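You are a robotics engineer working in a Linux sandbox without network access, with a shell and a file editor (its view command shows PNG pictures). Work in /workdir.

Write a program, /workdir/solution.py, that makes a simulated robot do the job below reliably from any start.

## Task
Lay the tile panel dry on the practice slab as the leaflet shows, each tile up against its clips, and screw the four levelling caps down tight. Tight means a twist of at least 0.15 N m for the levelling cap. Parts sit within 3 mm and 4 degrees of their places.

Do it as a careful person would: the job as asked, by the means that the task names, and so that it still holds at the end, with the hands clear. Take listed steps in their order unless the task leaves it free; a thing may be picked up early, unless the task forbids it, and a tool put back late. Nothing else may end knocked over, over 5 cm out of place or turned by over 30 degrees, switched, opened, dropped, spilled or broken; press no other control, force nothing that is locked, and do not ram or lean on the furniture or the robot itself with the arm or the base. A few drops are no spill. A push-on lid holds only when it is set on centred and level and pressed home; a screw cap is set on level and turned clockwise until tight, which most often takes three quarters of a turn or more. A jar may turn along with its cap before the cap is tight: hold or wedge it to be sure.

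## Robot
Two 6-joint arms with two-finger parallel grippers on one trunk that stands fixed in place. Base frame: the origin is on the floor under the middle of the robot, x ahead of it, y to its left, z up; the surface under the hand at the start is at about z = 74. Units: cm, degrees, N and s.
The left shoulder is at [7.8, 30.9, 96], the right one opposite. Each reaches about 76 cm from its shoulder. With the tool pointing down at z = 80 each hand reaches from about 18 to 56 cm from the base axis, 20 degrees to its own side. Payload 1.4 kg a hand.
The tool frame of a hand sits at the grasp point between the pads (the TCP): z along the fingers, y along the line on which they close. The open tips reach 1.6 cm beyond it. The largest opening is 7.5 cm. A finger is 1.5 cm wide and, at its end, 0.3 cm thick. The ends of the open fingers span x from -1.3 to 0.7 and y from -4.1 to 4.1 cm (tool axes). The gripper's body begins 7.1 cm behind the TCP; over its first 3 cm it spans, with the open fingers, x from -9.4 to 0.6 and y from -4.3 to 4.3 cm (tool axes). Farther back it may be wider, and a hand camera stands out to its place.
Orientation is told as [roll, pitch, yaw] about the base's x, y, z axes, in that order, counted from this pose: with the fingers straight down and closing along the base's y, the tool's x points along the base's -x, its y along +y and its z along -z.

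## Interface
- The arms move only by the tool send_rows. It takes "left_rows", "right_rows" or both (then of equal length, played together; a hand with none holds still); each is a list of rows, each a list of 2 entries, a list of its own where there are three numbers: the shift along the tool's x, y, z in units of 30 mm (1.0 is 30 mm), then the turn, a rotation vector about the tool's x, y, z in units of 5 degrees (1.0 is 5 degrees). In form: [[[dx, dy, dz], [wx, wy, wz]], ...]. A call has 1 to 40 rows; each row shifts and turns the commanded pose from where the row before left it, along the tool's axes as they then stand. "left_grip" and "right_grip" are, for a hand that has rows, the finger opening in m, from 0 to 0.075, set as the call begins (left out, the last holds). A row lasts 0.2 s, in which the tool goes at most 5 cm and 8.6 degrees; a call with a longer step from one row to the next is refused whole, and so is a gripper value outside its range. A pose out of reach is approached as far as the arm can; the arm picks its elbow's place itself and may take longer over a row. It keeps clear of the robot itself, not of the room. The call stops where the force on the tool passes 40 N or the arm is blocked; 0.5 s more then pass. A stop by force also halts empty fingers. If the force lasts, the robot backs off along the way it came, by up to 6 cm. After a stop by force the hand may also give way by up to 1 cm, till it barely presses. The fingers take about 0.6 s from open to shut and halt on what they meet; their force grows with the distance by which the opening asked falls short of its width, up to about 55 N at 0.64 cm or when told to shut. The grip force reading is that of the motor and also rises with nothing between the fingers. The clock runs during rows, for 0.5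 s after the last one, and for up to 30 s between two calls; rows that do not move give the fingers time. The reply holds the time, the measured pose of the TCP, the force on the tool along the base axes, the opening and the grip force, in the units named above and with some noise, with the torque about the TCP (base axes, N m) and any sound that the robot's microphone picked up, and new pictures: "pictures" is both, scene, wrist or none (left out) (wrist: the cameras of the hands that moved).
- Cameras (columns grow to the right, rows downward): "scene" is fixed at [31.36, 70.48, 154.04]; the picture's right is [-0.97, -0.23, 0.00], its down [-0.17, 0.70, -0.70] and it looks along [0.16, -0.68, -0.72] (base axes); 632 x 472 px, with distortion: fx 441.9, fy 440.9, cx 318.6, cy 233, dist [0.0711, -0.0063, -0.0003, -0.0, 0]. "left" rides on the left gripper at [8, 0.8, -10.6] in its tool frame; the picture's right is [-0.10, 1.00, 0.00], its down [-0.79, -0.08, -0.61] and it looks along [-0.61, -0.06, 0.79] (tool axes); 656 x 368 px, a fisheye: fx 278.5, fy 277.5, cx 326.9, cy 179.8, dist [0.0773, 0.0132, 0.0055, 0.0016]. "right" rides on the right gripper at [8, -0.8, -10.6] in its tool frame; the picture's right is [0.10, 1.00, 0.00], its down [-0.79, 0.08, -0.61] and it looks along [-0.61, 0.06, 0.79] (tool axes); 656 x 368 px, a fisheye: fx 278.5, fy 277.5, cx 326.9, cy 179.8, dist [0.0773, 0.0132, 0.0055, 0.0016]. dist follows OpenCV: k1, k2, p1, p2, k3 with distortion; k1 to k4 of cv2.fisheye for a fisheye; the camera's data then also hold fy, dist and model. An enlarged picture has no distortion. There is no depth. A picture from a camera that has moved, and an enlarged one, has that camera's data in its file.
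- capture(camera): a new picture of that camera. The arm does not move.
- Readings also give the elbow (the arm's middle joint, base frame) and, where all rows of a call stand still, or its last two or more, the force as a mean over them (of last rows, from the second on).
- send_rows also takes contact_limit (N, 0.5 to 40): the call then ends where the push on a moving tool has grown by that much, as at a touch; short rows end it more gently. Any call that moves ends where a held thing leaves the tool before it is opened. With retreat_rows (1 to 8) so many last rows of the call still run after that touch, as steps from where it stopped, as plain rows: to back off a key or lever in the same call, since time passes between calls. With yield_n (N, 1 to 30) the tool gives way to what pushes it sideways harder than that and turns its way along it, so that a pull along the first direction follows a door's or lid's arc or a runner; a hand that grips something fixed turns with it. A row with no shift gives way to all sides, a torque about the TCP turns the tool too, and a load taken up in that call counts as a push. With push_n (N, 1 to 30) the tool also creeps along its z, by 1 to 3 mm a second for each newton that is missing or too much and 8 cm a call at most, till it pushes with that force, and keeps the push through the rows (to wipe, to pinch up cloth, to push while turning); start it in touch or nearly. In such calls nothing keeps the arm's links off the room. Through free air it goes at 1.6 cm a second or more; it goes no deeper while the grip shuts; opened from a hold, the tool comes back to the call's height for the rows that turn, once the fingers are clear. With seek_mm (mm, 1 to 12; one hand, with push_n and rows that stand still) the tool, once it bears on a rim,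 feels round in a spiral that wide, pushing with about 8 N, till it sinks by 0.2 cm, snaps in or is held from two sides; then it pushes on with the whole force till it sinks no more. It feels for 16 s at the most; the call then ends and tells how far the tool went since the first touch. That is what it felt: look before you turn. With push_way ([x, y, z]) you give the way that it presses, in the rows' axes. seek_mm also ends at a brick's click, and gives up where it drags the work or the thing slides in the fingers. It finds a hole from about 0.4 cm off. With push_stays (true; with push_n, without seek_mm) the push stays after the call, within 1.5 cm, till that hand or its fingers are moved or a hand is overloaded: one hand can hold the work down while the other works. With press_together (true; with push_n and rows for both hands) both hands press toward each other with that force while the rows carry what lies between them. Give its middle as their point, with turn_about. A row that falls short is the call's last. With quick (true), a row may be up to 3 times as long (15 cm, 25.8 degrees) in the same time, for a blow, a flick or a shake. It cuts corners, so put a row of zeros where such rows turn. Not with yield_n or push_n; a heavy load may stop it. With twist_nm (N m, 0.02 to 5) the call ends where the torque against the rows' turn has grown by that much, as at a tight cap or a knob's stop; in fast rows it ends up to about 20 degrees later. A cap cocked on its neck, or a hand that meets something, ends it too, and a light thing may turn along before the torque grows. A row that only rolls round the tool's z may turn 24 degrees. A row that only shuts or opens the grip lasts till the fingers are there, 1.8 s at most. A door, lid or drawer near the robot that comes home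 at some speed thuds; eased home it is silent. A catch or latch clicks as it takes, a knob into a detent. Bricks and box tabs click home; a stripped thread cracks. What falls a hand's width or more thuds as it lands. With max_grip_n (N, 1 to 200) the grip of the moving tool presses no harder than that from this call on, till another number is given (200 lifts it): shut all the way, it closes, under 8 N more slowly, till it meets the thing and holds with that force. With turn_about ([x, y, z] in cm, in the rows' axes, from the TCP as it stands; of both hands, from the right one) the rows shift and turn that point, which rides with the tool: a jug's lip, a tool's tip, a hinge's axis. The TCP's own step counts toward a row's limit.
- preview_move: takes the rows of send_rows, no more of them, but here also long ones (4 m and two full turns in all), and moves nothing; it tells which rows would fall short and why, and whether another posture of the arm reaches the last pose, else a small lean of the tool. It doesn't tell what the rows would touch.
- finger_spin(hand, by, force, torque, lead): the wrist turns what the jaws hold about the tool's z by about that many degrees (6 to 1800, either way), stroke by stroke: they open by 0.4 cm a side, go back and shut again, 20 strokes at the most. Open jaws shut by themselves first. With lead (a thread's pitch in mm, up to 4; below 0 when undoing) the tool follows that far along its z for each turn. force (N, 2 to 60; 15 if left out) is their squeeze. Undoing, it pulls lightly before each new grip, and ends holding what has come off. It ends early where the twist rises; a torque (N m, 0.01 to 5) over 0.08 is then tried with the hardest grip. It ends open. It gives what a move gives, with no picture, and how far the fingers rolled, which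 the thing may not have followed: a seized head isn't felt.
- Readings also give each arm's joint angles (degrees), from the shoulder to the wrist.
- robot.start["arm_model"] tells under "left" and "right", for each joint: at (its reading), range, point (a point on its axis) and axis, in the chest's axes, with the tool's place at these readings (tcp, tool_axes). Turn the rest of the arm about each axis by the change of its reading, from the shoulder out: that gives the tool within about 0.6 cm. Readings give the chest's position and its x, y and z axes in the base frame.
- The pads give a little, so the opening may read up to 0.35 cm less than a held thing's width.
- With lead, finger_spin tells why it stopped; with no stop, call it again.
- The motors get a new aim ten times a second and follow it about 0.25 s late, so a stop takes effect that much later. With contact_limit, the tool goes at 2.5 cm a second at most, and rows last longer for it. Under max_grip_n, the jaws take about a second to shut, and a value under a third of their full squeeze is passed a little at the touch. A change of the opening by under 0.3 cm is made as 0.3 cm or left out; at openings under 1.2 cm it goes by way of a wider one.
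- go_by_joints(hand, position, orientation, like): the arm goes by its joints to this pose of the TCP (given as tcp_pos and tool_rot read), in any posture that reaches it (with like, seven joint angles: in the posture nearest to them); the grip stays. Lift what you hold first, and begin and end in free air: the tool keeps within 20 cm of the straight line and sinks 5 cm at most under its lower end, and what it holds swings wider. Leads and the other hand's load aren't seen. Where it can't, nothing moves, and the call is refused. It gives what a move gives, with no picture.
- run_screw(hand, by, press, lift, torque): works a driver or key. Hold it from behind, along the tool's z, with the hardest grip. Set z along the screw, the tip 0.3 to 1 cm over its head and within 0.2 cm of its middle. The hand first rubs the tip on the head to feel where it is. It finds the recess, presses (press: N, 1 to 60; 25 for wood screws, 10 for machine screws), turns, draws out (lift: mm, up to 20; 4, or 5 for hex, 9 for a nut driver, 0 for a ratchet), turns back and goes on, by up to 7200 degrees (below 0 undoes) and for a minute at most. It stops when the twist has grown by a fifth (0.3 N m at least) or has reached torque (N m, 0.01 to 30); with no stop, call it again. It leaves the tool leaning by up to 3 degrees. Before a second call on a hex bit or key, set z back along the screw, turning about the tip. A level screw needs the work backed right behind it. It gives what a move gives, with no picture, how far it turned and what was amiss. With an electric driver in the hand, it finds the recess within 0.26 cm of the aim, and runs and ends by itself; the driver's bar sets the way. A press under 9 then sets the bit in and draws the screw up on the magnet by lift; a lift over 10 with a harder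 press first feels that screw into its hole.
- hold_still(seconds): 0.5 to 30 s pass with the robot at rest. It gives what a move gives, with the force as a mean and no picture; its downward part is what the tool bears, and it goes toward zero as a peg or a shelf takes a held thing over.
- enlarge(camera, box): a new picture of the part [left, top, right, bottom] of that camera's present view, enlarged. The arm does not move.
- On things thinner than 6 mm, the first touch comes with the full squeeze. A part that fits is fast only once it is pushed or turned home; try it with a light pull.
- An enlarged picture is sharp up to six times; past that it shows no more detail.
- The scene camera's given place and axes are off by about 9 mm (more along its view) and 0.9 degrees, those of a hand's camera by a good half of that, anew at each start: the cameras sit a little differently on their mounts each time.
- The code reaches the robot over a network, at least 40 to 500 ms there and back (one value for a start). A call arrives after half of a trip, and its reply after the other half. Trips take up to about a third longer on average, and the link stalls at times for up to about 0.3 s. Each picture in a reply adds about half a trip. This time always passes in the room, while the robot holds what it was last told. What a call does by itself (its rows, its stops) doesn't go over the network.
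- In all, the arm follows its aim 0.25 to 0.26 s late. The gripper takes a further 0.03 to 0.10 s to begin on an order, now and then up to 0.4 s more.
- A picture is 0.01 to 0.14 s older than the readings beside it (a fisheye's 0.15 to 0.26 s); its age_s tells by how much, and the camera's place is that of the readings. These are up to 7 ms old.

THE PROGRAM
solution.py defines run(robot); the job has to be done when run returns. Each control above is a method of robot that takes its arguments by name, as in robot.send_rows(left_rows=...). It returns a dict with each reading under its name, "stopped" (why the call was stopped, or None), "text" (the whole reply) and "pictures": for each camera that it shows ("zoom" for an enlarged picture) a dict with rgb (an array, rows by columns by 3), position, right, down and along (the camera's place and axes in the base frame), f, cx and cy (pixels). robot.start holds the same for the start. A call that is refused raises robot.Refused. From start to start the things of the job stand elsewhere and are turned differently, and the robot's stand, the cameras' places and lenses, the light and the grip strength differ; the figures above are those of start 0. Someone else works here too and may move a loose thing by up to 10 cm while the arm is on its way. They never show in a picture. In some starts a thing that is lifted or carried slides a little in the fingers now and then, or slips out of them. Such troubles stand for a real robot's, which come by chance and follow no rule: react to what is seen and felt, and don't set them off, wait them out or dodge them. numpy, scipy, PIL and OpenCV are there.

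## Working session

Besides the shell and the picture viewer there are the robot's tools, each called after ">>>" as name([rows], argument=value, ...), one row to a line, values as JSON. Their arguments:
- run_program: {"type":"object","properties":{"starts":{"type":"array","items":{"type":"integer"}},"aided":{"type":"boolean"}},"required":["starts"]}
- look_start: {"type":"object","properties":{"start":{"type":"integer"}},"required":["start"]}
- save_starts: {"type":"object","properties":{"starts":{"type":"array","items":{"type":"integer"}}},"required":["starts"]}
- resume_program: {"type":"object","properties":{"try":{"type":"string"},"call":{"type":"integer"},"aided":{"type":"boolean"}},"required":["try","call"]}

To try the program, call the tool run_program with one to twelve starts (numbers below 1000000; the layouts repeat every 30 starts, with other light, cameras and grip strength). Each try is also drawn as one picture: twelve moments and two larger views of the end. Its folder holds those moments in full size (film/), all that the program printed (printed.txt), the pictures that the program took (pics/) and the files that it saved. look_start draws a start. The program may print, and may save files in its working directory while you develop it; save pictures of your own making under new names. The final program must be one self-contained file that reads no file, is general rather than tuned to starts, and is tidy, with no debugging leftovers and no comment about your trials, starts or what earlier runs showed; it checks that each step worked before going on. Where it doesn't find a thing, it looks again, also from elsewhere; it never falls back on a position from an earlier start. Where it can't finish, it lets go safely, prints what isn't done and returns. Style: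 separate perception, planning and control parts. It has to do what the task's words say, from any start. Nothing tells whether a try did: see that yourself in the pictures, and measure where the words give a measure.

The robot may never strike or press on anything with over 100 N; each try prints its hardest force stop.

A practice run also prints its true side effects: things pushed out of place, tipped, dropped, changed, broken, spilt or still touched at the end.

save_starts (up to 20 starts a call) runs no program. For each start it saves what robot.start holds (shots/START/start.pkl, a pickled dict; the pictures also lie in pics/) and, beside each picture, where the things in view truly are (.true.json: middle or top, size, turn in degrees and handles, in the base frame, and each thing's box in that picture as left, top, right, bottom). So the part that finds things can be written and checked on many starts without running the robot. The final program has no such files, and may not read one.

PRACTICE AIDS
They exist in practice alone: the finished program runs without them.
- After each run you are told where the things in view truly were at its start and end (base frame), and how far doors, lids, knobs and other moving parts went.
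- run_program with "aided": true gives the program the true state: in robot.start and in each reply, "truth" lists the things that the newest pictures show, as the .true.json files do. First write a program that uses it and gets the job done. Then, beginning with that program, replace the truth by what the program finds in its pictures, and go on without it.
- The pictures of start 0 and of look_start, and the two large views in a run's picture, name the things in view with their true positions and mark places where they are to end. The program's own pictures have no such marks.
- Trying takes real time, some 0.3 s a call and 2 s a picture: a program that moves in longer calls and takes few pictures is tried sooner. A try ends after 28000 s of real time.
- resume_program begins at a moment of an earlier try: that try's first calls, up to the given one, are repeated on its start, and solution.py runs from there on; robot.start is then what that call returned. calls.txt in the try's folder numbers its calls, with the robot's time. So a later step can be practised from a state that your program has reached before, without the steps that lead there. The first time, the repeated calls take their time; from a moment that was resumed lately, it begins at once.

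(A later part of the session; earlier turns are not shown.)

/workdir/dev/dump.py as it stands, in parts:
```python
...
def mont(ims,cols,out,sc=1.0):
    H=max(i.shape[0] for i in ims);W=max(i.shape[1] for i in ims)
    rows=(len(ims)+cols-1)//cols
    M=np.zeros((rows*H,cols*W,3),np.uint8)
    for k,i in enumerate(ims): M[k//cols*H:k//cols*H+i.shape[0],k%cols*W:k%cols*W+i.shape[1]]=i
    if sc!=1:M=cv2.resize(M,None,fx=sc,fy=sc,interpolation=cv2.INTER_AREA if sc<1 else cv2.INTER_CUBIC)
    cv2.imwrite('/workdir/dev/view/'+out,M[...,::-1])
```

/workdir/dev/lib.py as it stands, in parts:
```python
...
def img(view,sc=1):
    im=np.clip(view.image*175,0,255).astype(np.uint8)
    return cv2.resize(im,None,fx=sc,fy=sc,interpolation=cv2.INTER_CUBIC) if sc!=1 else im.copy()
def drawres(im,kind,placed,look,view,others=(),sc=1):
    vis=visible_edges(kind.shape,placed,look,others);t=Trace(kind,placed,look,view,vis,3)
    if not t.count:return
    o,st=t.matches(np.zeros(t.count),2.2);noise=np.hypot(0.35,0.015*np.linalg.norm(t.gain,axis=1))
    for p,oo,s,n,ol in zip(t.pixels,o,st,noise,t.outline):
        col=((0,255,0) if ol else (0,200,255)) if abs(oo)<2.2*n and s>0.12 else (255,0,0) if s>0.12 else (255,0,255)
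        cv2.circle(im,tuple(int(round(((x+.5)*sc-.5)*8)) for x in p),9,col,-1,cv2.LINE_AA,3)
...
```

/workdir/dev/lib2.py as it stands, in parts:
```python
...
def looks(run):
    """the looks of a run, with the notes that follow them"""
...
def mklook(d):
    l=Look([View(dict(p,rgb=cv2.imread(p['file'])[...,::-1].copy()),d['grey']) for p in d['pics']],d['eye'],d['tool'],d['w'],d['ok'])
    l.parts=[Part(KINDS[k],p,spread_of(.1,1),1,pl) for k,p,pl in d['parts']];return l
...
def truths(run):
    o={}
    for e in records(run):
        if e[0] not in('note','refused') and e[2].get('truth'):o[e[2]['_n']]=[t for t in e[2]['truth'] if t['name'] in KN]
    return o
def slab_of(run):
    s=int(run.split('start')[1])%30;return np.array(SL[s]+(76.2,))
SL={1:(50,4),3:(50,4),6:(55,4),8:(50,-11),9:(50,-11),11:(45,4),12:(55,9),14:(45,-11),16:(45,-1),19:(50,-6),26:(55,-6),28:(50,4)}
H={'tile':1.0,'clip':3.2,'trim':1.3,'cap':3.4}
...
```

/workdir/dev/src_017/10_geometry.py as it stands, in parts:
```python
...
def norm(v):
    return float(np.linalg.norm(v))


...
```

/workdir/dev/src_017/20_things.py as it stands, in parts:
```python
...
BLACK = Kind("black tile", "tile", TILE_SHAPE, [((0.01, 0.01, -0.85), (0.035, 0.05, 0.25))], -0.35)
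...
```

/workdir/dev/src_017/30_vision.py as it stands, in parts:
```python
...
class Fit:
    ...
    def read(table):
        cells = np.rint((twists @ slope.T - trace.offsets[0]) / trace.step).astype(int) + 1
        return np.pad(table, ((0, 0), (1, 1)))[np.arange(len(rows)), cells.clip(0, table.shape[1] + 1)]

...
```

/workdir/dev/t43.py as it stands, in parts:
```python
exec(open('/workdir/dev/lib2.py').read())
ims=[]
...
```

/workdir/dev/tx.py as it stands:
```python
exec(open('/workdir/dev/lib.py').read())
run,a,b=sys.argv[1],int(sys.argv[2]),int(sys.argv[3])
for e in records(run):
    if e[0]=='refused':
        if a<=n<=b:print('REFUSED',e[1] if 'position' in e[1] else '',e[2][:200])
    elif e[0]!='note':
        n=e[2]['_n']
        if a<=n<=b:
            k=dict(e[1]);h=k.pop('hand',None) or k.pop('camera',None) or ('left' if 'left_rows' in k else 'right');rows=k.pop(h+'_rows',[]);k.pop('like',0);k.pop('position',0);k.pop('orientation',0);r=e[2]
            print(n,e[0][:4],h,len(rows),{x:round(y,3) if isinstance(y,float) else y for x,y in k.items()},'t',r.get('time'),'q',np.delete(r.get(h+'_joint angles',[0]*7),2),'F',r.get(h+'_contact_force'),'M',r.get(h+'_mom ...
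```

```bash
cd /workdir; for s in 39 49 30 32 34 37 40 48 50 55; do echo "== $s"; grep -A5 -m1 "review the black" runs/017_start$s/log.txt | cut -c1-170; done; echo; grep -A6 -m2 "review the black" runs/017_start36/log.txt | cut -c1-170
```

```text
== 39
#888 review the black tile in the middle row at y = 0
   #891 inspect -80 [0.67] [-0.04  0.01  0.15 -0.2  -0.14  0.39] sd [0.03 0.04 0.1  0.73 2.26 0.35] True False
   #894 inspect 0 [0.67 0.74] [-0.    0.05  0.1   0.05  0.    0.43] sd [0.02 0.02 0.04 0.31 0.31 0.3 ] True True
#894 review the white tile in the far row at y = 0
   #898 inspect -80 [0.85] [ 0.06  0.22  0.06  0.22 -0.37  0.69] sd [0.03 0.05 0.1  0.89 2.02 0.43] True True
#898 review the white tile in the near row at y = 0
== 49
#900 review the black tile in the middle row at y = 0
   #903 inspect -80 [0.79] [-0.05  0.05  0.15 -0.19  0.36  0.5 ] sd [0.03 0.04 0.1  0.78 2.35 0.42] True False
   #906 inspect 0 [0.65] [-0.04 -0.13  0.97 -1.84 -1.11  0.48] sd [0.03 0.05 0.12 0.92 4.12 0.65] False True
   #910 inspect -45 [0.65] [-0.04 -0.13  0.97 -1.84 -1.11  0.48] sd [0.03 0.05 0.12 0.92 4.12 0.65] False True
   #913 inspect 40 [0.65] [-0.04 -0.13  0.97 -1.84 -1.11  0.48] sd [0.03 0.05 0.12 0.92 4.12 0.65] False True
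#913 NOT SEATED the black tile in the middle row at y = 0 False
== 30
#1089 review the black tile in the middle row at y = 0
   #1092 inspect -80 [] [-0.09 -0.11  0.01 -0.02  0.12  0.15] sd [0.01 0.07 0.06 0.23 0.59 0.26] True True
   #1096 inspect 0 [] [-0.09 -0.11  0.01 -0.02  0.12  0.15] sd [0.01 0.07 0.06 0.23 0.59 0.26] True True
   #1099 inspect -45 [] [-0.09 -0.11  0.01 -0.02  0.12  0.15] sd [0.01 0.07 0.06 0.23 0.59 0.26] True True
   #1102 inspect 40 [] [-0.09 -0.11  0.01 -0.02  0.12  0.15] sd [0.01 0.07 0.06 0.23 0.59 0.26] True True
#1102 NOT SEATED the black tile in the middle row at y = 0 None
== 32
#1065 review the black tile in the middle row at y = 0
   #1068 inspect -80 [0.81] [ 0.21 -0.11  0.19 -0.29 -0.72  0.57] sd [0.06 0.1  0.13 0.7  1.58 0.62] True False
   #1072 inspect 0 [0.81] [ 0.21 -0.11  0.19 -0.29 -0.72  0.57] sd [0.06 0.1  0.13 0.7  1.58 0.62] True False
   #1075 inspect -45 [0.81] [ 0.21 -0.11  0.19 -0.29 -0.72  0.57] sd [0.06 0.1  0.13 0.7  1.58 0.62] True False
   #1078 inspect 40 [0.81] [ 0.21 -0.11  0.19 -0.29 -0.72  0.57] sd [0.06 0.1  0.13 0.7  1.58 0.62] True False
#1078 review the white tile in the far row at y = 0
== 34
#874 review the black tile in the middle row at y = 0
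   #877 inspect -80 [] [ 0.06  0.09  0.03 -0.4   0.25  0.23] sd [0.01 0.06 0.08 0.41 0.88 0.24] True True
   #880 inspect 0 [] [ 0.06  0.09  0.03 -0.4   0.25  0.23] sd [0.01 0.06 0.08 0.41 0.88 0.24] True True
   #883 inspect -45 [] [ 0.06  0.09  0.03 -0.4   0.25  0.23] sd [0.01 0.06 0.08 0.41 0.88 0.24] True True
   #886 inspect 40 [] [ 0.06  0.09  0.03 -0.4   0.25  0.23] sd [0.01 0.06 0.08 0.41 0.88 0.24] True True
#886 NOT SEATED the black tile in the middle row at y = 0 None
== 37
#918 review the black tile in the middle row at y = 0
   #921 inspect -80 [] [ 0.05  0.08 -0.04 -0.32  0.46  0.08] sd [0.01 0.06 0.06 0.23 0.5  0.2 ] True True
   #925 inspect 0 [] [ 0.05  0.08 -0.04 -0.32  0.46  0.08] sd [0.01 0.06 0.06 0.23 0.5  0.2 ] True True
   #928 inspect -45 [] [ 0.05  0.08 -0.04 -0.32  0.46  0.08] sd [0.01 0.06 0.06 0.23 0.5  0.2 ] True True
   #931 inspect 40 [] [ 0.05  0.08 -0.04 -0.32  0.46  0.08] sd [0.01 0.06 0.06 0.23 0.5  0.2 ] True True
#931 review the white tile in the far row at y = 0
== 40
#962 review the black tile in the middle row at y = 0
   #965 inspect -80 [0.74] [-0.03  0.01  0.09  0.71 -0.65  0.2 ] sd [0.04 0.08 0.11 0.76 2.25 0.47] True False
   #968 inspect 0 [0.74] [-0.03  0.01  0.09  0.71 -0.65  0.2 ] sd [0.04 0.08 0.11 0.76 2.25 0.47] True False
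   #971 inspect -45 [] [-0.03  0.01  0.09  0.71 -0.65  0.2 ] sd [0.04 0.08 0.11 0.76 2.25 0.47] True False
   #974 inspect 40 [] [-0.03  0.01  0.09  0.71 -0.65  0.2 ] sd [0.04 0.08 0.11 0.76 2.25 0.47] True False
#974 NOT SEATED the black tile in the middle row at y = 0 None
== 48
#934 review the black tile in the middle row at y = 0
   #937 inspect -80 [0.68] [ 0.14 -0.07  0.38  1.71 -0.15  0.79] sd [0.09 0.16 0.19 1.01 2.33 0.68] False False
   #941 inspect 0 [0.68] [ 0.14 -0.07  0.38  1.71 -0.15  0.79] sd [0.09 0.16 0.19 1.01 2.33 0.68] False False
   #944 inspect -45 [0.68] [ 0.14 -0.07  0.38  1.71 -0.15  0.79] sd [0.09 0.16 0.19 1.01 2.33 0.68] False False
   #947 inspect 40 [0.68 0.78] [ 0.05 -0.31  0.65  0.17  5.44  0.39] sd [0.04 0.04 0.05 0.46 0.58 0.43] False True
#947 NOT SEATED the black tile in the middle row at y = 0 False
== 50
#829 review the black tile in the middle row at y = 0
   #832 inspect -80 [0.79] [-0.05  0.06  0.18 -0.27  0.06  0.42] sd [0.03 0.04 0.11 0.82 2.33 0.48] True False
   #835 inspect 0 [0.9] [ 0.1   0.09  0.26 -0.07 -3.24  0.3 ] sd [0.07 0.04 0.11 1.53 0.83 0.92] False False
   #839 inspect -45 [0.9] [ 0.1   0.09  0.26 -0.07 -3.24  0.3 ] sd [0.07 0.04 0.11 1.53 0.83 0.92] False False
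   #842 inspect 40 [0.68 0.6  0.67 0.78] [ 0.03 -0.06  0.81 -0.78  6.25  0.2 ] sd [0.03 0.05 0.07 0.61 0.63 0.35] False True
#842 NOT SEATED the black tile in the middle row at y = 0 False
== 55
#944 review the black tile in the middle row at y = 0
   #947 inspect -80 [0.63] [-0.16 -0.53  1.19 -2.32 -1.93  0.29] sd [0.03 0.07 0.11 0.65 3.16 0.49] False True
   #950 inspect 0 [0.78] [ 0.38 -0.    0.2  -0.33  0.99  0.23] sd [0.13 0.11 0.2  2.1  2.06 1.25] False False
   #953 inspect -45 [0.78] [ 0.38 -0.    0.2  -0.33  0.99  0.23] sd [0.13 0.11 0.2  2.1  2.06 1.25] False False
   #956 inspect 40 [0.78] [ 0.38 -0.    0.2  -0.33  0.99  0.23] sd [0.13 0.11 0.2  2.1  2.06 1.25] False False
#956 NOT SEATED the black tile in the middle row at y = 0 False

#621 review the black tile in the middle row at y = 0
   #624 inspect -80 [0.8] [ 0.32  0.11  0.27  0.74 -0.55 -0.07] sd [0.05 0.13 0.1  1.16 1.   0.58] False False
   #628 inspect 0 [0.87 0.99] [ 0.09 -0.    0.05 -0.04  0.2  -0.33] sd [0.04 0.03 0.04 0.3  0.24 0.36] True True
#628 review the white tile in the near row at y = 0
   #631 inspect -80 [0.99] [-0.    0.09  0.07 -0.15 -0.03  0.34] sd [0.02 0.05 0.08 0.39 0.52 0.17] True True
#631 review the cap at x = 3, y = -5
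   #634 inspect -80 [0.93] [-0.01  0.06  1.24 -0.32  0.16 -4.91] sd [0.04 0.06 0.05 0.47 0.49 2.42] True True
--
#662 review the black tile in the middle row at y = 0
   #665 inspect -80 [0.83] [ 0.31  0.12  0.26  0.78 -0.48 -0.11] sd [0.05 0.11 0.1  0.9  0.98 0.53] False False
   #668 inspect 0 [0.8  0.72] [ 0.37  0.01  0.07 -0.01 -0.02 -0.2 ] sd [0.04 0.03 0.04 0.31 0.31 0.39] False True
   #671 inspect -45 [0.8  0.72] [ 0.37  0.01  0.07 -0.01 -0.02 -0.2 ] sd [0.04 0.03 0.04 0.31 0.31 0.39] False True
   #674 inspect 40 [0.8  0.72 0.73] [ 0.38 -0.01  0.07 -0.08 -0.07 -0.16] sd [0.04 0.03 0.04 0.32 0.35 0.4 ] False True
#674 NOT SEATED the black tile in the middle row at y = 0 False
#674 review the white tile in the near row at y = 0
```

```bash
cd /workdir/dev; cat vw.py; cat t43.py; python3 - <<'EOF'
exec(open('/workdir/dev/lib2.py').read())
ims=[]
for run,ns in (('017_start30',(1092,1096,1099,1102)),('017_start48',(937,941,944,947)),('017_start36',(665,668,671,674))):
    L=looks(run)
    for n in ns:
        d=min(L,key=lambda d:abs(d['n']-n));l=mklook(d);v=l.views[-1];im=img(v)
        drawres(im,BLACK,np.eye(4),l,v,[p for p in l.parts if p.kind is not BLACK])
        im=im[::-1,::-1].copy();cv2.putText(im,str(d['n']),(5,25),0,.9,(255,255,0),2);ims.append(im)
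mont(ims,4,'/workdir/dev/view/a.png',.7)
EOF
```

```text
exec(open('/workdir/dev/lib.py').read())
KINDS={k.name:k for k in STOCK}
def looks(run):
    """the looks of a run, with the notes that follow them"""
    R=records(run);o=[];pics=[]
    for e in R:
        if e[0]=='note':
            n=e[1]
            if n.get('tag')=='look':o.append(dict(n,n=e[2],pics=pics[-n['nv']:],notes=[]))
            elif o and e[2]==o[-1]['n']:o[-1]['notes'].append(n)
        elif e[0] not in('refused','start'):pics+=list(e[2]['pictures'].values())
    return o
def mklook(d):
    l=Look([View(dict(p,rgb=cv2.imread(p['file'])[...,::-1].copy()),d['grey']) for p in d['pics']],d['eye'],d['tool'],d['w'],d['ok'])
    l.parts=[Part(KINDS[k],p,spread_of(.1,1),1,pl) for k,p,pl in d['parts']];return l
def show(run,ns,out,view=-1,cols=3,sc=.6,dots=True):
    L=looks(run);ims=[]
    for n in ns:
        d=min(L,key=lambda d:abs(d['n']-n));l=mklook(d);v=l.views[view];im=img(v)
        for t in d['notes']:
            if 'pose' in t and dots:drawres(im,KINDS[t['kind']],t['pose'],l,v,[p for p in l.parts if norm(p.pose[:3,3]-t['pose'][:3,3])>1.5])
        im=im[::-1,::-1].copy();cv2.putText(im,str(d['n']),(5,25),0,.9,(255,255,0),2);ims.append(im)
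    mont(ims,cols,out,sc)
if __name__=='__main__':show(sys.argv[1],list(map(int,sys.argv[3:])),'a.png',-1 if 'z' in sys.argv[2] else 0,3 if 'z' in sys.argv[2] else 2,.66 if 'z' in sys.argv[2] else 1,'n' not in sys.argv[2])
exec(open('/workdir/dev/lib2.py').read())
ims=[]
for run,n in [a.split(':') for a in sys.argv[1:]]:
    d=min(looks('016_start'+run if '_' not in run else run),key=lambda d:abs(d['n']-int(n)));l=mklook(d)
    im=img(l.views[0])[::-1,::-1].copy();cv2.putText(im,f"{run}:{d['n']}",(5,25),0,.9,(255,255,0),2);ims.append(im)
mont(ims,2,'a.png',1)
```

View /workdir/dev/view/a.png

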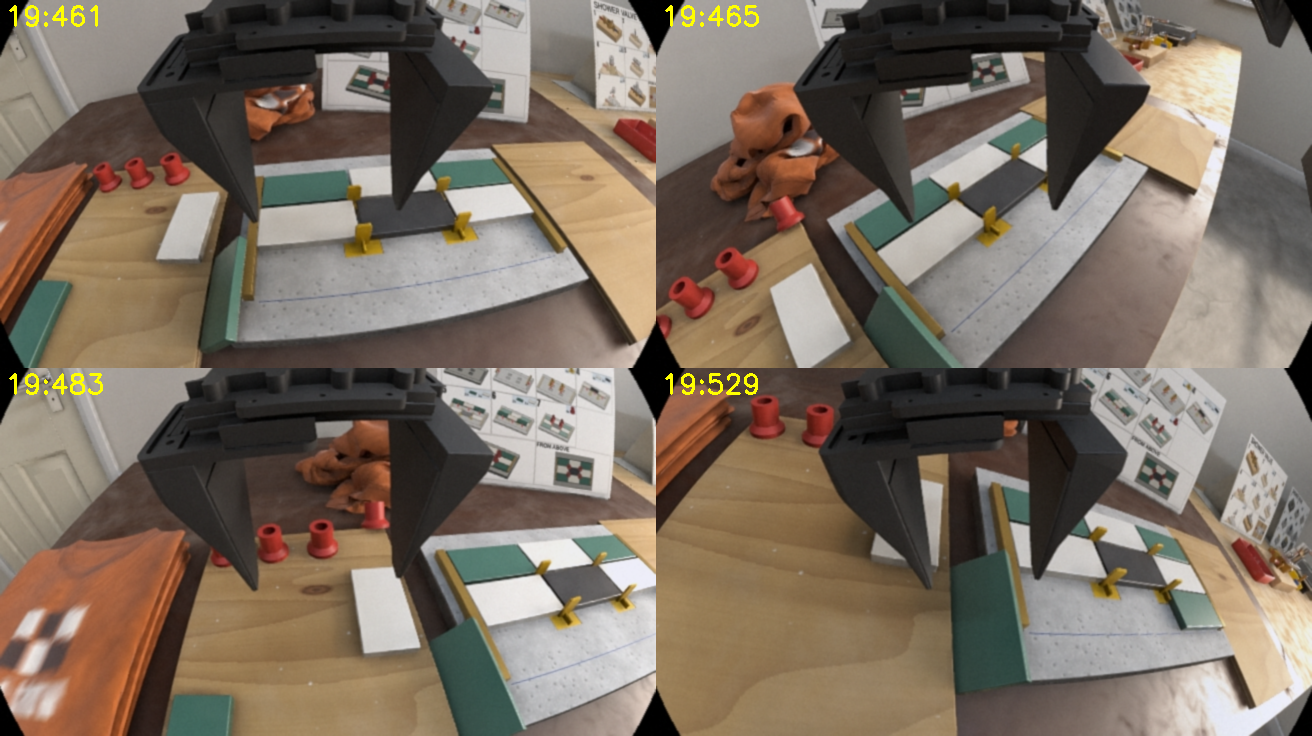

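```bash
cd /workdir/dev; cat dump.py | head -20; cat > t56.py <<'EOF'
exec(open('/workdir/dev/lib2.py').read())
ims=[]
for run,ns in (('017_start30',(1092,1096,1099,1102)),('017_start48',(937,941,944,947)),('017_start36',(665,668,671,674))):
    L=looks(run)
    for n in ns:
        d=min(L,key=lambda d:abs(d['n']-n));l=mklook(d);v=l.views[-1];im=img(v)
        drawres(im,BLACK,np.eye(4),l,v,[p for p in l.parts if p.kind is not BLACK])
        im=im[::-1,::-1].copy();cv2.putText(im,str(d['n']),(5,25),0,.9,(255,255,0),2);ims.append(im)
mont(ims,4,'a.png',.6)
EOF
python3 t56.py
```

```text
import pickle,sys,cv2,numpy as np
def pics(run,tags=None,h=None):
    L=pickle.load(open(f'/workdir/runs/{run}/log.pkl','rb'))
    return [e for e in L if 'pic' in e and (tags is None or e['tag'] in tags) and (h is None or e.get('h')==h)]
def mont(ims,cols,out,sc=1.0):
    H=max(i.shape[0] for i in ims);W=max(i.shape[1] for i in ims)
    rows=(len(ims)+cols-1)//cols
    M=np.zeros((rows*H,cols*W,3),np.uint8)
    for k,i in enumerate(ims): M[k//cols*H:k//cols*H+i.shape[0],k%cols*W:k%cols*W+i.shape[1]]=i
    if sc!=1:M=cv2.resize(M,None,fx=sc,fy=sc,interpolation=cv2.INTER_AREA if sc<1 else cv2.INTER_CUBIC)
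    cv2.imwrite('/workdir/dev/view/'+out,M[...,::-1])
```

View /workdir/dev/view/a.png

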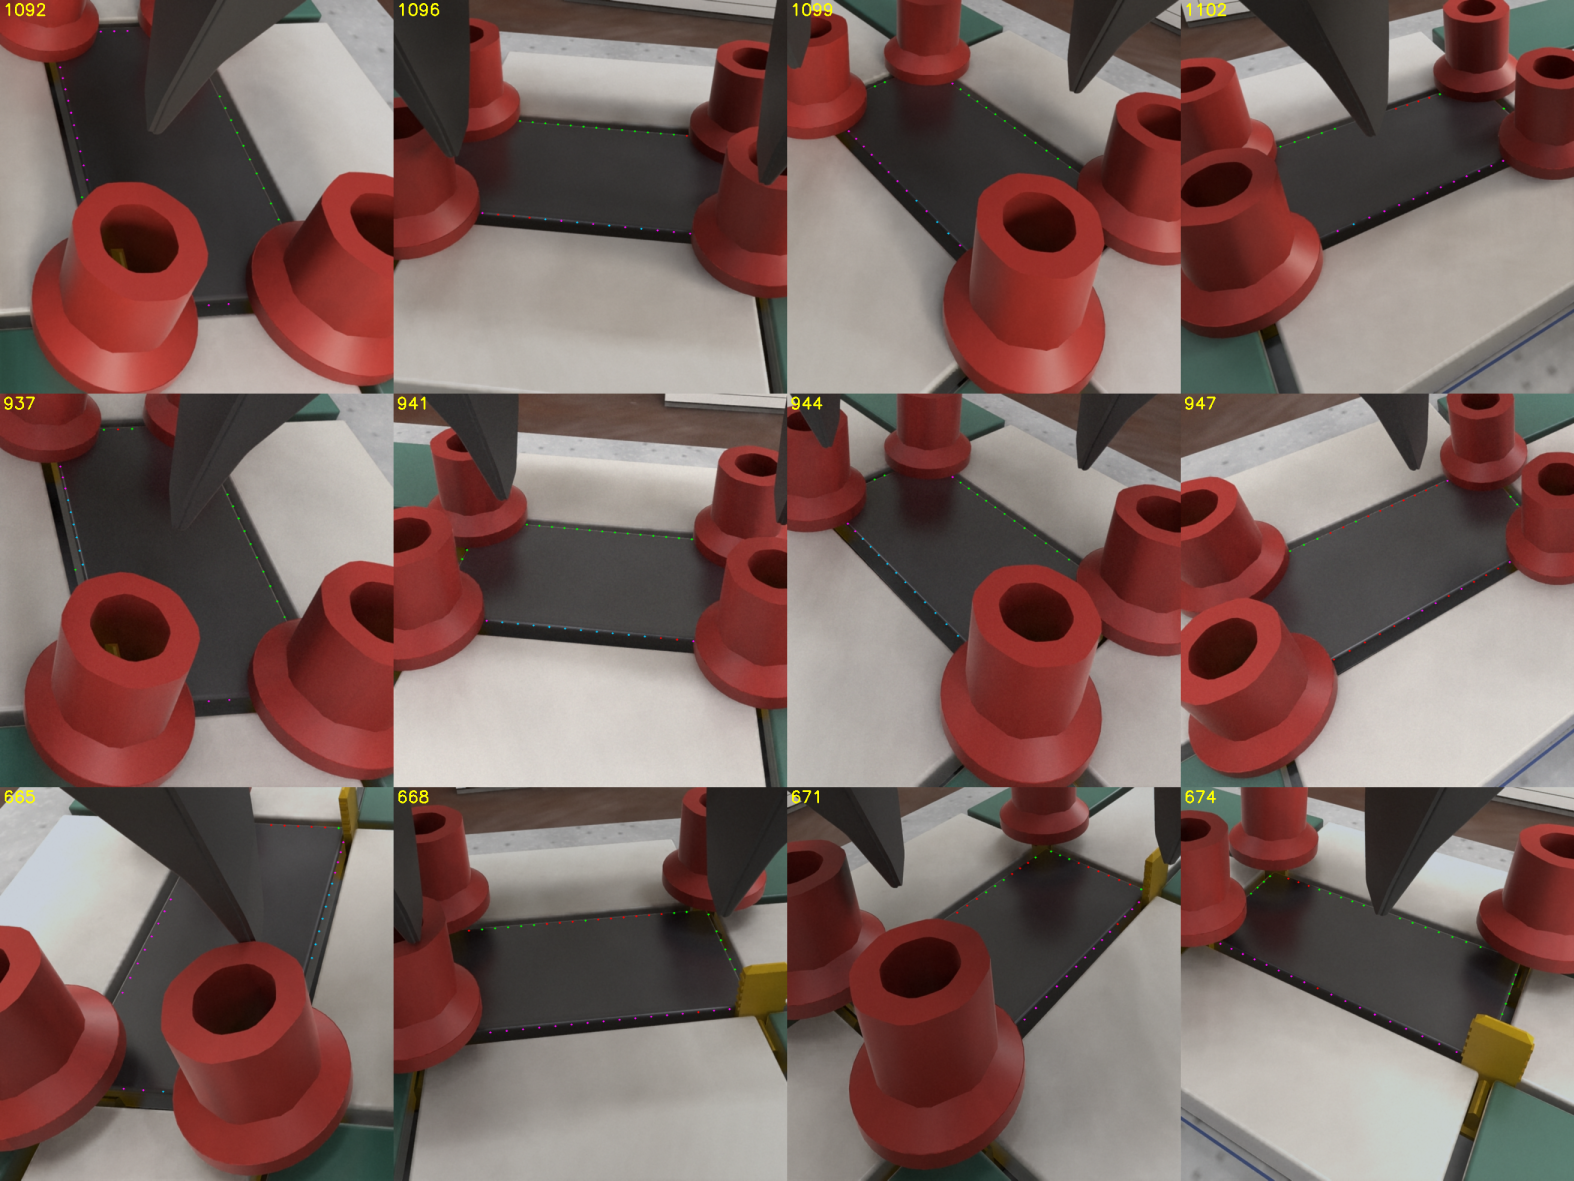

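```bash
cd /workdir/dev; python3 - <<'EOF'
s=open('lib2.py').read()
s=s.replace("28:(50,4)}","28:(50,4),0:(55,-1),2:(55,-6),4:(50,-1),7:(55,-1),10:(55,-6),18:(50,4),20:(50,-6),25:(50,-1),29:(50,4),24:(45,4)}")
open('lib2.py','w').write(s)
EOF
cat > t57.py <<'EOF'
exec(open('/workdir/dev/lib2.py').read())
# history of the true pose of the thing of a sort near a place: t57.py RUN word x y [radius]
run,word,x,y=sys.argv[1],sys.argv[2],float(sys.argv[3]),float(sys.argv[4]);r=float(sys.argv[5]) if len(sys.argv)>5 else 2;S=slab_of(run);last=None
for n,T in truths(run).items():
    for t in T:
        c=np.array(t['centre'])-S
        if word in t['name'] and norm(c[:2]-(x,y))<r:
            k=(tuple(c.round(2)),t['yaw'],t['tilt'])
            if k!=last:print(n,c,t['yaw'],t['tilt'])
            last=k
EOF
python3 t57.py 017_start37 trim 0 16; echo; python3 t57.py 017_start59 clip -2.68 -5.18; grep -n "^#.*: \(left\|right\)\|STOPPED" ../runs/017_start37/log.txt | cut -c1-110 | sed -n 1,40p
```

```text
71 [-0.4 15.9  2.6] 89.0 15
72 [-0.4 15.9  2.6] 90.0 15
74 [-0.3 15.9  1.7] 90.0 15
75 [-0.2 15.9  0.7] 90.0 15
76 [ 0.1 15.9  0.7] 90.0 15
77 [ 0.1 15.9  0.6] 90.0 15
78 [ 0.1 16.   0.5] 89.0 14
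79 [ 0.1 16.   0.5] 89.0 3
83 [ 0.  16.   0.3] 90.0 0
557 [ 0.  16.2  0.4] 90.0 39
571 [ 0.  16.2  0.4] 90.0 56
659 [ 0.  16.2  0.4] 90.0 57
726 [ 0.  16.2  0.4] 90.0 58
733 [ 0.  16.2  0.4] 90.0 59
741 [ 0.  16.2  0.4] 90.0 60
751 [ 0.  16.2  0.4] 90.0 62
753 [ 0.  16.2  0.4] 90.0 63
774 [ 0.  16.2  0.4] 90.0 64
791 [ 0.  16.2  0.4] 90.0 65
839 [ 0.  16.2  0.4] 90.0 66
841 [ 0.  16.2  0.4] 90.0 65
872 [ 0.  16.2  0.4] 90.0 64

209 [-2.5 -5.3  3.6] -90.0 9
212 [-2.7 -5.5  2.3] -90.0 9
213 [-2.7 -5.5  1.6] -90.0 9
214 [-2.9 -4.9  1.6] -90.0 9
218 [-2.7 -5.1  1.3] -90.0 0
249 [-2.7 -5.2  1.3] -90.0 0
274 [-2.7 -5.1  1.3] -90.0 0
515 [-2.7 -5.1  1.3] -91.0 0
519 [-2.7 -5.1  1.3] -90.0 0
529 [-2.6 -5.1  1.3] -90.0 0
637 [-2.6 -5.1  1.3] -90.0 1
638 [-2.6 -5.1  1.3] -91.0 1
639 [-2.6 -5.1  1.3] -90.0 0
663 [-2.6 -5.2  1.3] -90.0 0
726 [-2.7 -5.2  1.6] -97.0 1
729 [-2.8 -5.2  1.6] -97.0 0
730 [-2.8 -5.2  1.6] -97.0 1
731 [-2.9 -5.2  1.6] -98.0 0
732 [-2.8 -5.2  1.6] -97.0 1
733 [-2.9 -5.2  1.6] -98.0 1
736 [-2.9 -5.2  1.6] -98.0 0
737 [-2.9 -5.2  1.6] -98.0 1
738 [-2.9 -5.2  1.6] -99.0 1
739 [-2.9 -5.2  1.6] -98.0 1
740 [-2.9 -5.2  1.6] -99.0 1
743 [-3.  -5.2  1.6] -100.0 1
744 [-3.  -5.2  1.6] -101.0 1
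747 [-2.9 -5.2  1.6] -102.0 1
761 [-2.9 -5.2  1.6] -101.0 1
768 [-2.9 -5.2  1.6] -100.0 1
800 [-2.9 -5.2  1.6] -99.0 1
824 [-3.  -5.2  1.6] -99.0 1
830 [-3.1 -5.2  1.6] -99.0 1
833 [-3.1 -5.2  1.6] -100.0 1
835 [-3.1 -5.2  1.6] -99.0 1
836 [-3.  -5.2  1.6] -99.0 1
908 [-2.9 -5.2  1.6] -99.0 1
919 [-2.9 -5.3  1.6] -99.0 1
930 [-2.9 -5.2  1.6] -99.0 1
3:#46 the edge trim at y = 16: right [  6.9 -34.2   1. ] yaw94 t10 r-12 cost 3.7 lean 0
14:#65 the edge trim at y = 16: left [-8.4 -1.3  2.2] yaw-90 t20 r-0 cost 0.1 lean 0
33:#96 the edge trim at y = -16: right [  9.6 -31.9   1.1] yaw89 t9 r-22 cost 2.6 lean 0
52:#125 the clip at x = 3, y = 5: right [ -2.2 -23.3   2. ] yaw90 t30 r-0 cost 0.5 lean 0
68:#153 the clip at x = 3, y = -5: right [ -0.9 -28.2   2.1] yaw-93 t20 r0 cost 0.2 lean 0
83:#175 the clip at x = -3, y = 5: right [ -2.5 -34.6   2.1] yaw-0 t20 r0 cost 0.1 lean 0
98:#198 the clip at x = -3, y = -5: right [ -8.4 -42.3   2.1] yaw10 t0 r0 cost 0.0 lean 0
113:#222 the white tile in the middle row at y = 10: left [ 1.5 40.1  0.7] yaw2 t38 r-0 cost 0.5 lean 0
130:#248 the black tile in the middle row at y = 0: right [-13.6 -31.5   0.7] yaw-3 t28 r-0 cost 0.8 lean 2
147:#272 the white tile in the middle row at y = -10: right [-18.7 -42.1   0.8] yaw-53 t30 r0 cost 0.1 lean 0
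164:#298 the white tile in the far row at y = 0: left [-10.7  32.1   0.7] yaw0 t0 r0 cost 4.8 lean 0
175:#317 the white tile in the far row at y = 0: right [-8.7  5.4  1.6] yaw90 t46 r-0 cost 2.7 lean 0
200:#366 the green tile in the far row at y = 10: left [ 0.6 32.1  0.8] yaw-1 t28 r-0 cost 2.2 lean 2
220:#401 the green tile in the far row at y = -10: right [-13.  -23.5   0.7] yaw2 t46 r0 cost 2.2 lean 0
241:#438 the green tile in the near row at y = -10: left [-12.6  40.1   0.8] yaw-0 t30 r-0 cost 1.3 lean 0
267:#492 the white tile in the near row at y = 0: left [ 1.7 24.1  0.8] yaw-2 t20 r0 cost 1.4 lean 0
292:#540 the green tile in the near row at y = 10: left [-12.8  25.1   0.8] yaw-4 t10 r-0 cost 0.6 lean 0
305:#558 STOPPED in serve: stopped in row 7 (left hand): the held thing left the tool; the commanded pose is n
310:#566 the green tile in the near row at y = 10: left [-5.9 10.6  1.9] yaw-90 t10 r-0 cost 4.0 lean 0
331:#605 the cap at x = 3, y = -5: left [11.4 28.7  2. ] yaw33 t46 r0 cost 1.0 lean 0
344:#627 the cap at x = 3, y = 5: left [11.4 23.1  2.2] yaw1 t38 r-0 cost 0.5 lean 0
357:#647 the cap at x = -3, y = 5: left [11.4 41.   2.1] yaw12 t38 r-0 cost 0.5 lean 0
370:#669 the cap at x = -3, y = -5: left [13.9 34.4  2. ] yaw2 t46 r-0 cost 1.0 lean 0
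398:#716 tighten the cap at x = -3, y = 5: left 140 [-3.1  4.8  4. ] yaw40 t46 r0 cost 1.6 h 1.25
414:#760 tighten the cap at x = -3, y = -5: right 140 [-2.6 -5.5  4.1] yaw100 t24 r0 cost 1.4 h 1.22
430:#806 tighten the cap at x = 3, y = 5: left 110 [2.2 4.9 4. ] yaw30 t46 r0 cost 2.0 h 1.22
448:#854 tighten the cap at x = 3, y = -5: right 130 [ 2.7 -5.8  3.9] yaw90 t52 r0 cost 1.8 h 1.22
```

```bash
cd /workdir; grep -n -A26 "the clip at x = -3, y = -5" runs/017_start59/log.txt | cut -c1-180 | head -60
```

```text
102:#203 the clip at x = -3, y = -5: right [ -0.8 -46.1   1.3] yaw-2 t9 r26 cost 0.4 lean 26
103-   at 0 [-0.21 -0.07 -0.07  0.18  0.18 -0.19]
104-   width 0.2 0.29
105-   #208 grip True  [-0.04  0.   -0.02 -0.05  0.62 -0.02] True
106-   #211 grip True  [ 0.    0.01  0.01 -0.01  0.08 -0.04] True
107-  #211 put True [-3.  -5.2  3. ] yaw90 t5 r-6 0.0 [-1.  1.  0.]
108-   hover [-0.   -0.01 -0.07  0.17  0.04  0.19]
109-   level 0.9 rise -0.05 [-0.2  -0.12 -0.07 -0.15  0.48  0.1 ]
110-   level -0.2 rise 0.11 [-0.17 -0.12  0.08 -0.46  0.48 -0.12]
111-   slide [-0.8  0.8 -1.2] miss [-0.09  0.23  0.06] [ 0.13 -0.31  0.09]
112-   #216 grip True  [ 0.01 -0.01 -0.01  0.1  -0.06 -0.06] True
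113-   seen [-0.04  0.02  0.06  0.   -0.35  0.06]
114-   #222 inspect None [0.99] [-0.08  0.06  0.07  0.36  0.05  0.21] sd [0.01 0.01 0.04 0.63 0.27 0.28] True True
115--- #222 t 381 real 697 cpu 51
116-   #225 hover credit 0.61 [-13.27 -31.16  -1.53] False
117-#225 the black tile in the middle row at y = 0: no pick after the approach False
118--- #225 t 387 real 708 cpu 53
119-#225 looking for black tile [-13.27 -31.16  -1.53]
120-   #227 search [([-10.2, -32.0, -0.8], np.float64(0.82))]
121-   #230 search [([-10.2, -32.0, -0.8], np.float64(0.72))]
122-   #232 search [([-10.1, -32.5, -1.4], np.float64(0.75))]
123-   #234 search [([-10.2, -32.0, -0.8], np.float64(0.83))]
124-   #237 hover credit 0.88 [-10.58 -32.    -0.53] True
125-#237 the black tile in the middle row at y = 0: right [-11.  -32.    0.7] yaw-2 t30 r-0 cost 0.3 lean 0
126-   at 0 [ 0.1  -0.07  0.05 -0.04  0.21 -0.14]
127-   width 4.9 5.0
128-   #242 grip True  [ 0.08  0.01 -0.07 -0.06 -0.3  -0.02] True
```

```bash
cd /workdir; awk '/^#6[4-9][0-9] |^#7[0-9][0-9] /{p=1} p' runs/017_start59/log.txt | grep -A40 "tighten the cap" | cut -c1-180 | head -70; python3 dev/tx.py 017_start59 716 733 | cut -c1-250
```

```text
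#686 tighten the cap at x = -3, y = 5: left 180 [-2.7  4.9  4.2] yaw80 t17 r0 cost 1.1 h 1.25
   #692 h 1.25 twist 0.08 Mz 0.09 w 2.55 [-0.02  0.1  -0.27  0.28  0.16  0.67]
   #694 h 1.10 twist 0.08 Mz 0.12 w 2.55 [-0.05  0.2  -0.23  0.43  0.37  0.09]
   #696 h 0.95 twist 0.08 Mz 0.09 w 2.52 [-0.05  0.06 -0.14  0.27  0.17  0.74]
   #699 h 0.80 twist 0.08 Mz 0.10 w 2.55 [-0.07  0.12 -0.22  0.39  0.23  1.13]
   #701 h 0.65 twist 0.08 Mz 0.10 w 2.55 [-0.12  0.17 -0.15  0.42  0.26  1.03]
   #703 h 0.50 twist 0.08 Mz 0.10 w 2.55 [-0.06  0.09 -0.22  0.51  0.23  0.99]
   #706 h 0.35 twist 0.08 Mz 0.14 w 2.55 [-0.14  0.09 -0.15  0.14  0.24  0.8 ]
   #710 h 0.20 twist 0.08 met after 160.0 stopped in row 7 (left hand): the torque grew by the amount 
   #713 h 0.07 twist 0.21 met after 0.1 stopped in row 5 (left hand): the torque grew by the amount 
   #719 inspect None [0.98] [-0.14  0.07  0.24 -0.05 -0.52 -0.16] sd [0.05 0.01 0.08 0.32 0.52 2.25] True True
-- #719 t 1305 real 2749 cpu 122
#719 tighten the cap at x = -3, y = -5: right 180 [-2.6 -5.3  4.2] yaw140 t10 r0 cost 1.1 h 1.25
   #726 h 1.25 twist 0.08 Mz 0.08 w 2.55 [-0.07 -0.13  0.49 -0.29 -0.27  1.12]
   #729 h 1.10 twist 0.08 Mz 0.09 w 2.58 [ 0.07 -0.13 -0.05 -0.23 -0.38  1.02]
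   #731 h 0.95 twist 0.08 Mz 0.06 w 2.58 [-0.21 -0.04 -0.12 -0.16  0.07  0.65]
   #733 h 0.80 twist 0.08 Mz 0.07 w 2.58 [-0.25  0.01 -0.12 -0.3   0.26  1.1 ]
   #736 h 0.65 twist 0.08 Mz 0.11 w 2.58 [-0.31 -0.06 -0.23 -0.31  0.31  0.94]
   #738 h 0.50 twist 0.08 Mz 0.11 w 2.58 [-0.39 -0.   -0.2  -0.17  0.44  1.11]
   #740 h 0.35 twist 0.08 Mz 0.13 w 2.58 [-0.27  0.07 -0.04 -0.05  0.21  1.17]
   #745 h 0.20 twist 0.08 met after 159.6 stopped in row 7 (right hand): the torque grew by the amount
   #748 h 0.07 twist 0.21 met after 5.6 stopped in row 15 (right hand): the torque grew by the amoun
   #754 inspect None [0.96] [-0.26 -0.15  0.47 -0.38  0.08 -0.01] sd [0.02 0.04 0.08 0.54 0.35 2.41] True True
-- #754 t 1459 real 3132 cpu 123
#754 tighten the cap at x = 3, y = 5: left 150 [2.5 5.  4.2] yaw50 t17 r0 cost 1.3 h 1.25
   #761 h 1.25 twist 0.08 Mz 0.08 w 2.55 [ 0.01  0.09  0.09 -0.06  0.03  0.98]
   #764 h 1.12 twist 0.08 Mz 0.14 w 2.55 [ 0.04 -0.02  0.    0.16 -0.08  0.93]
   #766 h 1.00 twist 0.08 Mz 0.11 w 2.55 [ 0.   -0.06  0.05  0.06 -0.05  0.97]
   #768 h 0.88 twist 0.08 Mz 0.10 w 2.52 [ 0.07 -0.03  0.1   0.05  0.06  0.94]
   #771 h 0.75 twist 0.08 Mz 0.10 w 2.52 [ 0.01 -0.03 -0.01  0.07  0.08  0.72]
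   #773 h 0.62 twist 0.08 Mz 0.10 w 2.52 [-0.06  0.06 -0.19  0.33  0.15  0.84]
   #775 h 0.50 twist 0.08 Mz 0.09 w 2.52 [-0.08 -0.02  0.02 -0.03  0.12  0.84]
   #778 h 0.38 twist 0.08 Mz 0.12 w 2.52 [-0.03 -0.01  0.1   0.11 -0.11  0.5 ]
   #781 h 0.25 twist 0.08 Mz 0.11 w 2.55 [-0.   -0.04  0.02 -0.13  0.12  0.65]
   #784 h 0.12 twist 0.08 met after 128.8 stopped in row 40 (left hand): the torque grew by the amount
   #787 h 0.02 twist 0.21 met after 2.7 stopped in row 16 (left hand): the torque grew by the amount
   #793 inspect None [0.97] [-0.11  0.1   0.34 -0.79 -0.46  0.18] sd [0.05 0.02 0.08 0.34 0.46 2.36] True True
-- #793 t 1634 real 3583 cpu 124
#793 tighten the cap at x = 3, y = -5: right 130 [ 2.8 -5.7  4. ] yaw100 t46 r0 cost 1.7 h 1.25
   #800 h 1.25 twist 0.08 Mz 0.06 w 2.55 [-0.05  0.06 -0.2  -0.08  0.46  0.45]
   #803 h 1.14 twist 0.08 Mz 0.09 w 2.55 [ 0.   -0.01 -0.14  0.01  0.25  0.36]
   #805 h 1.03 twist 0.08 Mz 0.12 w 2.58 [ 0.02 -0.02 -0.16  0.01  0.24  0.46]
   #807 h 0.92 twist 0.08 Mz 0.09 w 2.58 [ 0.14 -0.11  0.02 -0.41  0.37  0.46]
   #810 h 0.82 twist 0.08 Mz 0.11 w 2.55 [ 0.01  0.   -0.1  -0.11  0.14  0.44]
   #812 h 0.71 twist 0.08 Mz 0.09 w 2.55 [ 0.04 -0.08  0.   -0.5   0.39  0.25]
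   #814 h 0.60 twist 0.08 Mz 0.09 w 2.58 [-0.02  0.01 -0.08 -0.19  0.35  0.48]
   #817 h 0.49 twist 0.08 Mz 0.07 w 2.58 [ 0.02 -0.06 -0.06 -0.14  0.31  0.39]
   #819 h 0.38 twist 0.08 Mz 0.12 w 2.55 [ 0.04 -0.12  0.08 -0.29  0.16  1.02]
   #821 h 0.27 twist 0.08 Mz 0.13 w 2.55 [ 0.06 -0.06 -0.03 -0.13  0.26  0.19]
   #824 h 0.17 twist 0.08 Mz 0.33 w 2.58 [-0.06  0.01 -0.05 -1.06  0.71  1.8 ]
   #828 h 0.06 twist 0.08 met after 0.9 stopped in row 4 (right hand): the torque grew by the amount
   #831 h 0.06 twist 0.21 met after 8.6 stopped in row 18 (right hand): the torque grew by the amoun
   #834 h 0.06 twist 0.21 met after 2.8 stopped in row 11 (right hand): the torque grew by the amoun
   #840 inspect None [0.85] [-0.12 -0.17  0.3  -0.62 -0.03  0.1 ] sd [0.04 0.04 0.04 0.46 0.48 2.4 ] True True
-- #840 t 1840 real 4227 cpu 125
#840 review the edge trim at y = -16
   #843 inspect -80 [0.76] [ 0.47  0.   -0.62  0.65  0.39 -0.12] sd [0.02 0.04 0.06 2.36 0.39 0.1 ] False True
   #846 inspect 0 [0.89] [ 0.12 -0.39 -0.05  1.12 -1.77 -0.11] sd [0.02 0.05 0.16 2.46 1.29 0.15] False True
   #849 inspect -45 [0.77 0.69 0.89] [ 0.03 -0.07  0.26 35.03  1.03 -0.33] sd [0.01 0.02 0.04 1.48 0.29 0.16] False True
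#849 NOT SEATED the edge trim at y = -16 False
#849 review the white tile in the middle row at y = -10
   #852 inspect -80 [0.96] [-0.05 -0.17  0.37 -0.28  0.09  1.62] sd [0.02 0.03 0.08 0.46 1.55 0.2 ] False False
   #855 inspect 0 [0.96 0.96] [-0.04 -0.18  0.41 -0.46 -0.63  1.66] sd [0.02 0.01 0.04 0.3  0.35 0.2 ] False True
   #858 inspect -45 [0.96 0.96 0.9 ] [-0.06 -0.18  0.42 -0.4  -0.63  1.68] sd [0.02 0.02 0.03 0.25 0.31 0.18] False True
#858 NOT SEATED the white tile in the middle row at y = -10 False
#858 review the green tile in the far row at y = -10
   #861 inspect -80 [0.95] [ 0.24 -0.05  0.23 -0.13  0.2  -0.31] sd [0.02 0.05 0.08 0.33 1.15 0.18] False False
   #864 inspect 0 [0.94 0.64] [ 0.28 -0.01  0.24 -0.22 -0.31 -0.16] sd [0.03 0.03 0.03 0.23 0.25 0.22] False False
   #868 inspect -45 [0.94 0.64 0.62] [ 0.28 -0.05  0.24 -0.36 -0.63 -0.27] sd [0.03 0.03 0.04 0.25 0.27 0.23] False False
   #871 inspect 40 [0.97 0.64 0.74 0.95] [ 0.15 -0.23  0.39 -0.83 -0.18 -0.7 ] sd [0.02 0.02 0.03 0.23 0.25 0.23] False True
716 send left 9 {} t 1303.2 q [27.7 39.  79.3 44.7 96.8 23.5] F [-0.3, 0.5, -3.6] M [-0.02, -0.07, -0.03] w 3.68 
717 send left 1 {'left_grip': 0.075} t 1304.4 q [27.7 39.  79.3 45.  96.8 23.4] F [0.0, -0.4, -3.7] M [-0.09, -0.08, 0.02] w 7.48 
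718 send left 1 {'pictures': 'wrist'} t 1305.2 q [27.7 39.  79.2 45.  96.8 23.4] F [1.0, -0.3, -4.0] M [-0.04, -0.07, -0.06] w 7.48 
719 enla left 0 {'box': [268, 24, 388, 144]} t None q [0 0 0 0 0 0] F None M None w None 
720 send left 15 {} t 1309.3 q [-24.3   4.2 104.7  71.   89.9 -24.2] F [5.3, 1.0, 0.5] M [0.09, -0.01, 0.09] w 7.48 
721 go_b right 0 {} t 1310.1 q [-24.8   3.2 105.8  71.6  90.2 -24.2] F [-5.7, 2.2, -2.9] M [0.02, 0.01, -0.04] w 7.48 
722 send right 24 {'right_grip': 0.037} t 1315.7 q [  36.7   59.3   44.1   77.2   79.4 -101.4] F [-1.5, -0.8, 0.3] M [-0.07, 0.01, -0.03] w 3.68 
723 send right 1 {'pictures': 'wrist'} t 1316.5 q [  36.8   59.3   44.1   76.7   79.4 -101.4] F [0.0, -0.5, 1.4] M [-0.1, 0.03, -0.07] w 3.68 
724 send right 8 {} t 1318.8 q [  36.8   59.8   51.7   70.1   79.9 -101.6] F [2.4, 1.9, 1.7] M [-0.03, 0.09, -0.02] w 3.68 
725 send right 3 {'max_grip_n': 55, 'right_grip': 0.037} t 1320.2 q [  36.8   58.7   51.7   70.3   79.9 -101.4] F [2.9, 1.2, -2.9] M [0.11, 0.0, 0.05] w 3.68 
726 send right 28 {'max_grip_n': 55, 'twist_nm': 0.08, 'right_grip': 0.0} t 1329.9 q [33.6 58.8 51.3 65.3 99.6 74.8] F [2.6, 2.6, -0.3] M [-0.03, 0.05, 0.08] w 2.55 
727 send right 28 {'max_grip_n': 55, 'right_grip': 0.037} t 1336.3 q [  36.9   59.4   51.7   70.5   79.8 -100.5] F [7.4, 5.0, -1.4] M [0.08, 0.0, -0.06] w 3.65 
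728 go_b right 0 {} t 1337.2 q [  36.9   59.4   51.8   70.8   79.8 -101.4] F [4.1, 2.8, -1.7] M [0.07, 0.01, -0.07] w 3.65 
729 send right 29 {'max_grip_n': 55, 'twist_nm': 0.08, 'right_grip': 0.0} t 1346.2 q [33.5 59.4 52.  64.1 99.6 74.8] F [10.7, 8.0, -0.3] M [0.09, 0.02, 0.09] w 2.58 
730 send right 28 {'max_grip_n': 55, 'right_grip': 0.037} t 1352.7 q [  36.8   59.4   51.7   70.1   79.9 -100.4] F [9.0, 5.5, -1.1] M [0.09, -0.02, -0.04] w 3.68 
731 send right 29 {'max_grip_n': 55, 'twist_nm': 0.08, 'right_grip': 0.0} t 1361.4 q [33.6 59.2 52.6 64.  99.3 75.4] F [4.1, 4.4, 0.6] M [0.08, 0.01, 0.06] w 2.58 
732 send right 29 {'max_grip_n': 55, 'right_grip': 0.037} t 1368.0 q [  36.7   59.5   52.3   70.    79.8 -100.8] F [6.3, 4.7, -2.3] M [0.11, 0.01, -0.04] w 3.68 
733 send right 29 {'max_grip_n': 55, 'twist_nm': 0.08, 'right_grip': 0.0} t 1376.3 q [33.7 59.8 52.1 64.2 99.3 75. ] F [2.0, 2.0, -0.5] M [0.08, -0.07, 0.07] w 2.58 
```

```bash
cd /workdir/dev; python3 t43.py 017_start36:604 017_start36:607 017_start39:540 017_start39:544; grep -n -A12 "the cap at x = 3, y = -5: no pick" ../runs/017_start39/log.txt | cut -c1-150; grep "cap at.*lean" ../runs/017_start*/log.txt | grep -v "lean [0-9]$" | cut -c1-150
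```

```text
309:#544 the cap at x = 3, y = -5: no pick after the approach True
310--- #544 t 892 real 1825 cpu 82
311-   #547 hover credit 0.91 [11.42 40.44  0.75] True
312-#547 the cap at x = 3, y = -5: left [11.  40.4  2.1] yaw5 t30 r0 cost 3.6 lean 0
313-   at 1 [ 0.03 -0.06  0.1  -0.03 -0.12 -0.16]
314-   width 2.57 2.6
315-   #553 grip True  [ 0.04 -0.03 -0.04  0.36  0.02 -0.22] False
316-   #556 grip True  [ 0.01  0.02 -0.   -0.36  0.4   0.36] True
317-  #556 put False [-5.7 -1.2  4.2] yaw-75 t31 r-0 2.7 [0. 0. 0.]
318-   hover [-0.08 -0.15 -0.03  0.61 -0.48 -0.31]
319-   level 0.9 rise 0.05 [-0.06 -0.09  0.04  0.24 -0.13 -0.19]
320-   level -0.2 rise 0.03 [ 0.03 -0.17  0.03  0.11 -0.18 -0.08]
321--- #562 t 924 real 1900 cpu 85
../runs/017_start34/log.txt:#613 the cap at x = -3, y = -5: left [15.3 19.1  1.4] yaw-13 t38 r22 cost 2.1 lean 27
../runs/017_start39/log.txt:#645 the cap at x = -3, y = 5: left [17.1 23.4  0.5] yaw0 t29 r-28 cost 13.7 lean 101
../runs/017_start39/log.txt:#664 the cap at x = -3, y = 5: right [ -5.7 -12.3   3.2] yaw-96 t-43 r1 cost 2.0 lean 101
../runs/017_start40/log.txt:#675 the cap at x = -3, y = 5: left [15.5 19.7  1.4] yaw-34 t48 r9 cost 6.8 lean 25
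../runs/017_start49/log.txt:#645 the cap at x = -3, y = -5: left [16.6 21.7  1.5] yaw-5 t42 r-3 cost 7.0 lean 31
../runs/017_start59/log.txt:#605 the cap at x = -3, y = -5: left [16.8 21.7  0.5] yaw-1 t34 r-3 cost 9.3 lean 101
../runs/017_start59/log.txt:#625 the cap at x = -3, y = -5: right [ -4.9 -11.8   3.2] yaw-65 t-43 r-4 cost 1.9 lean 101
```

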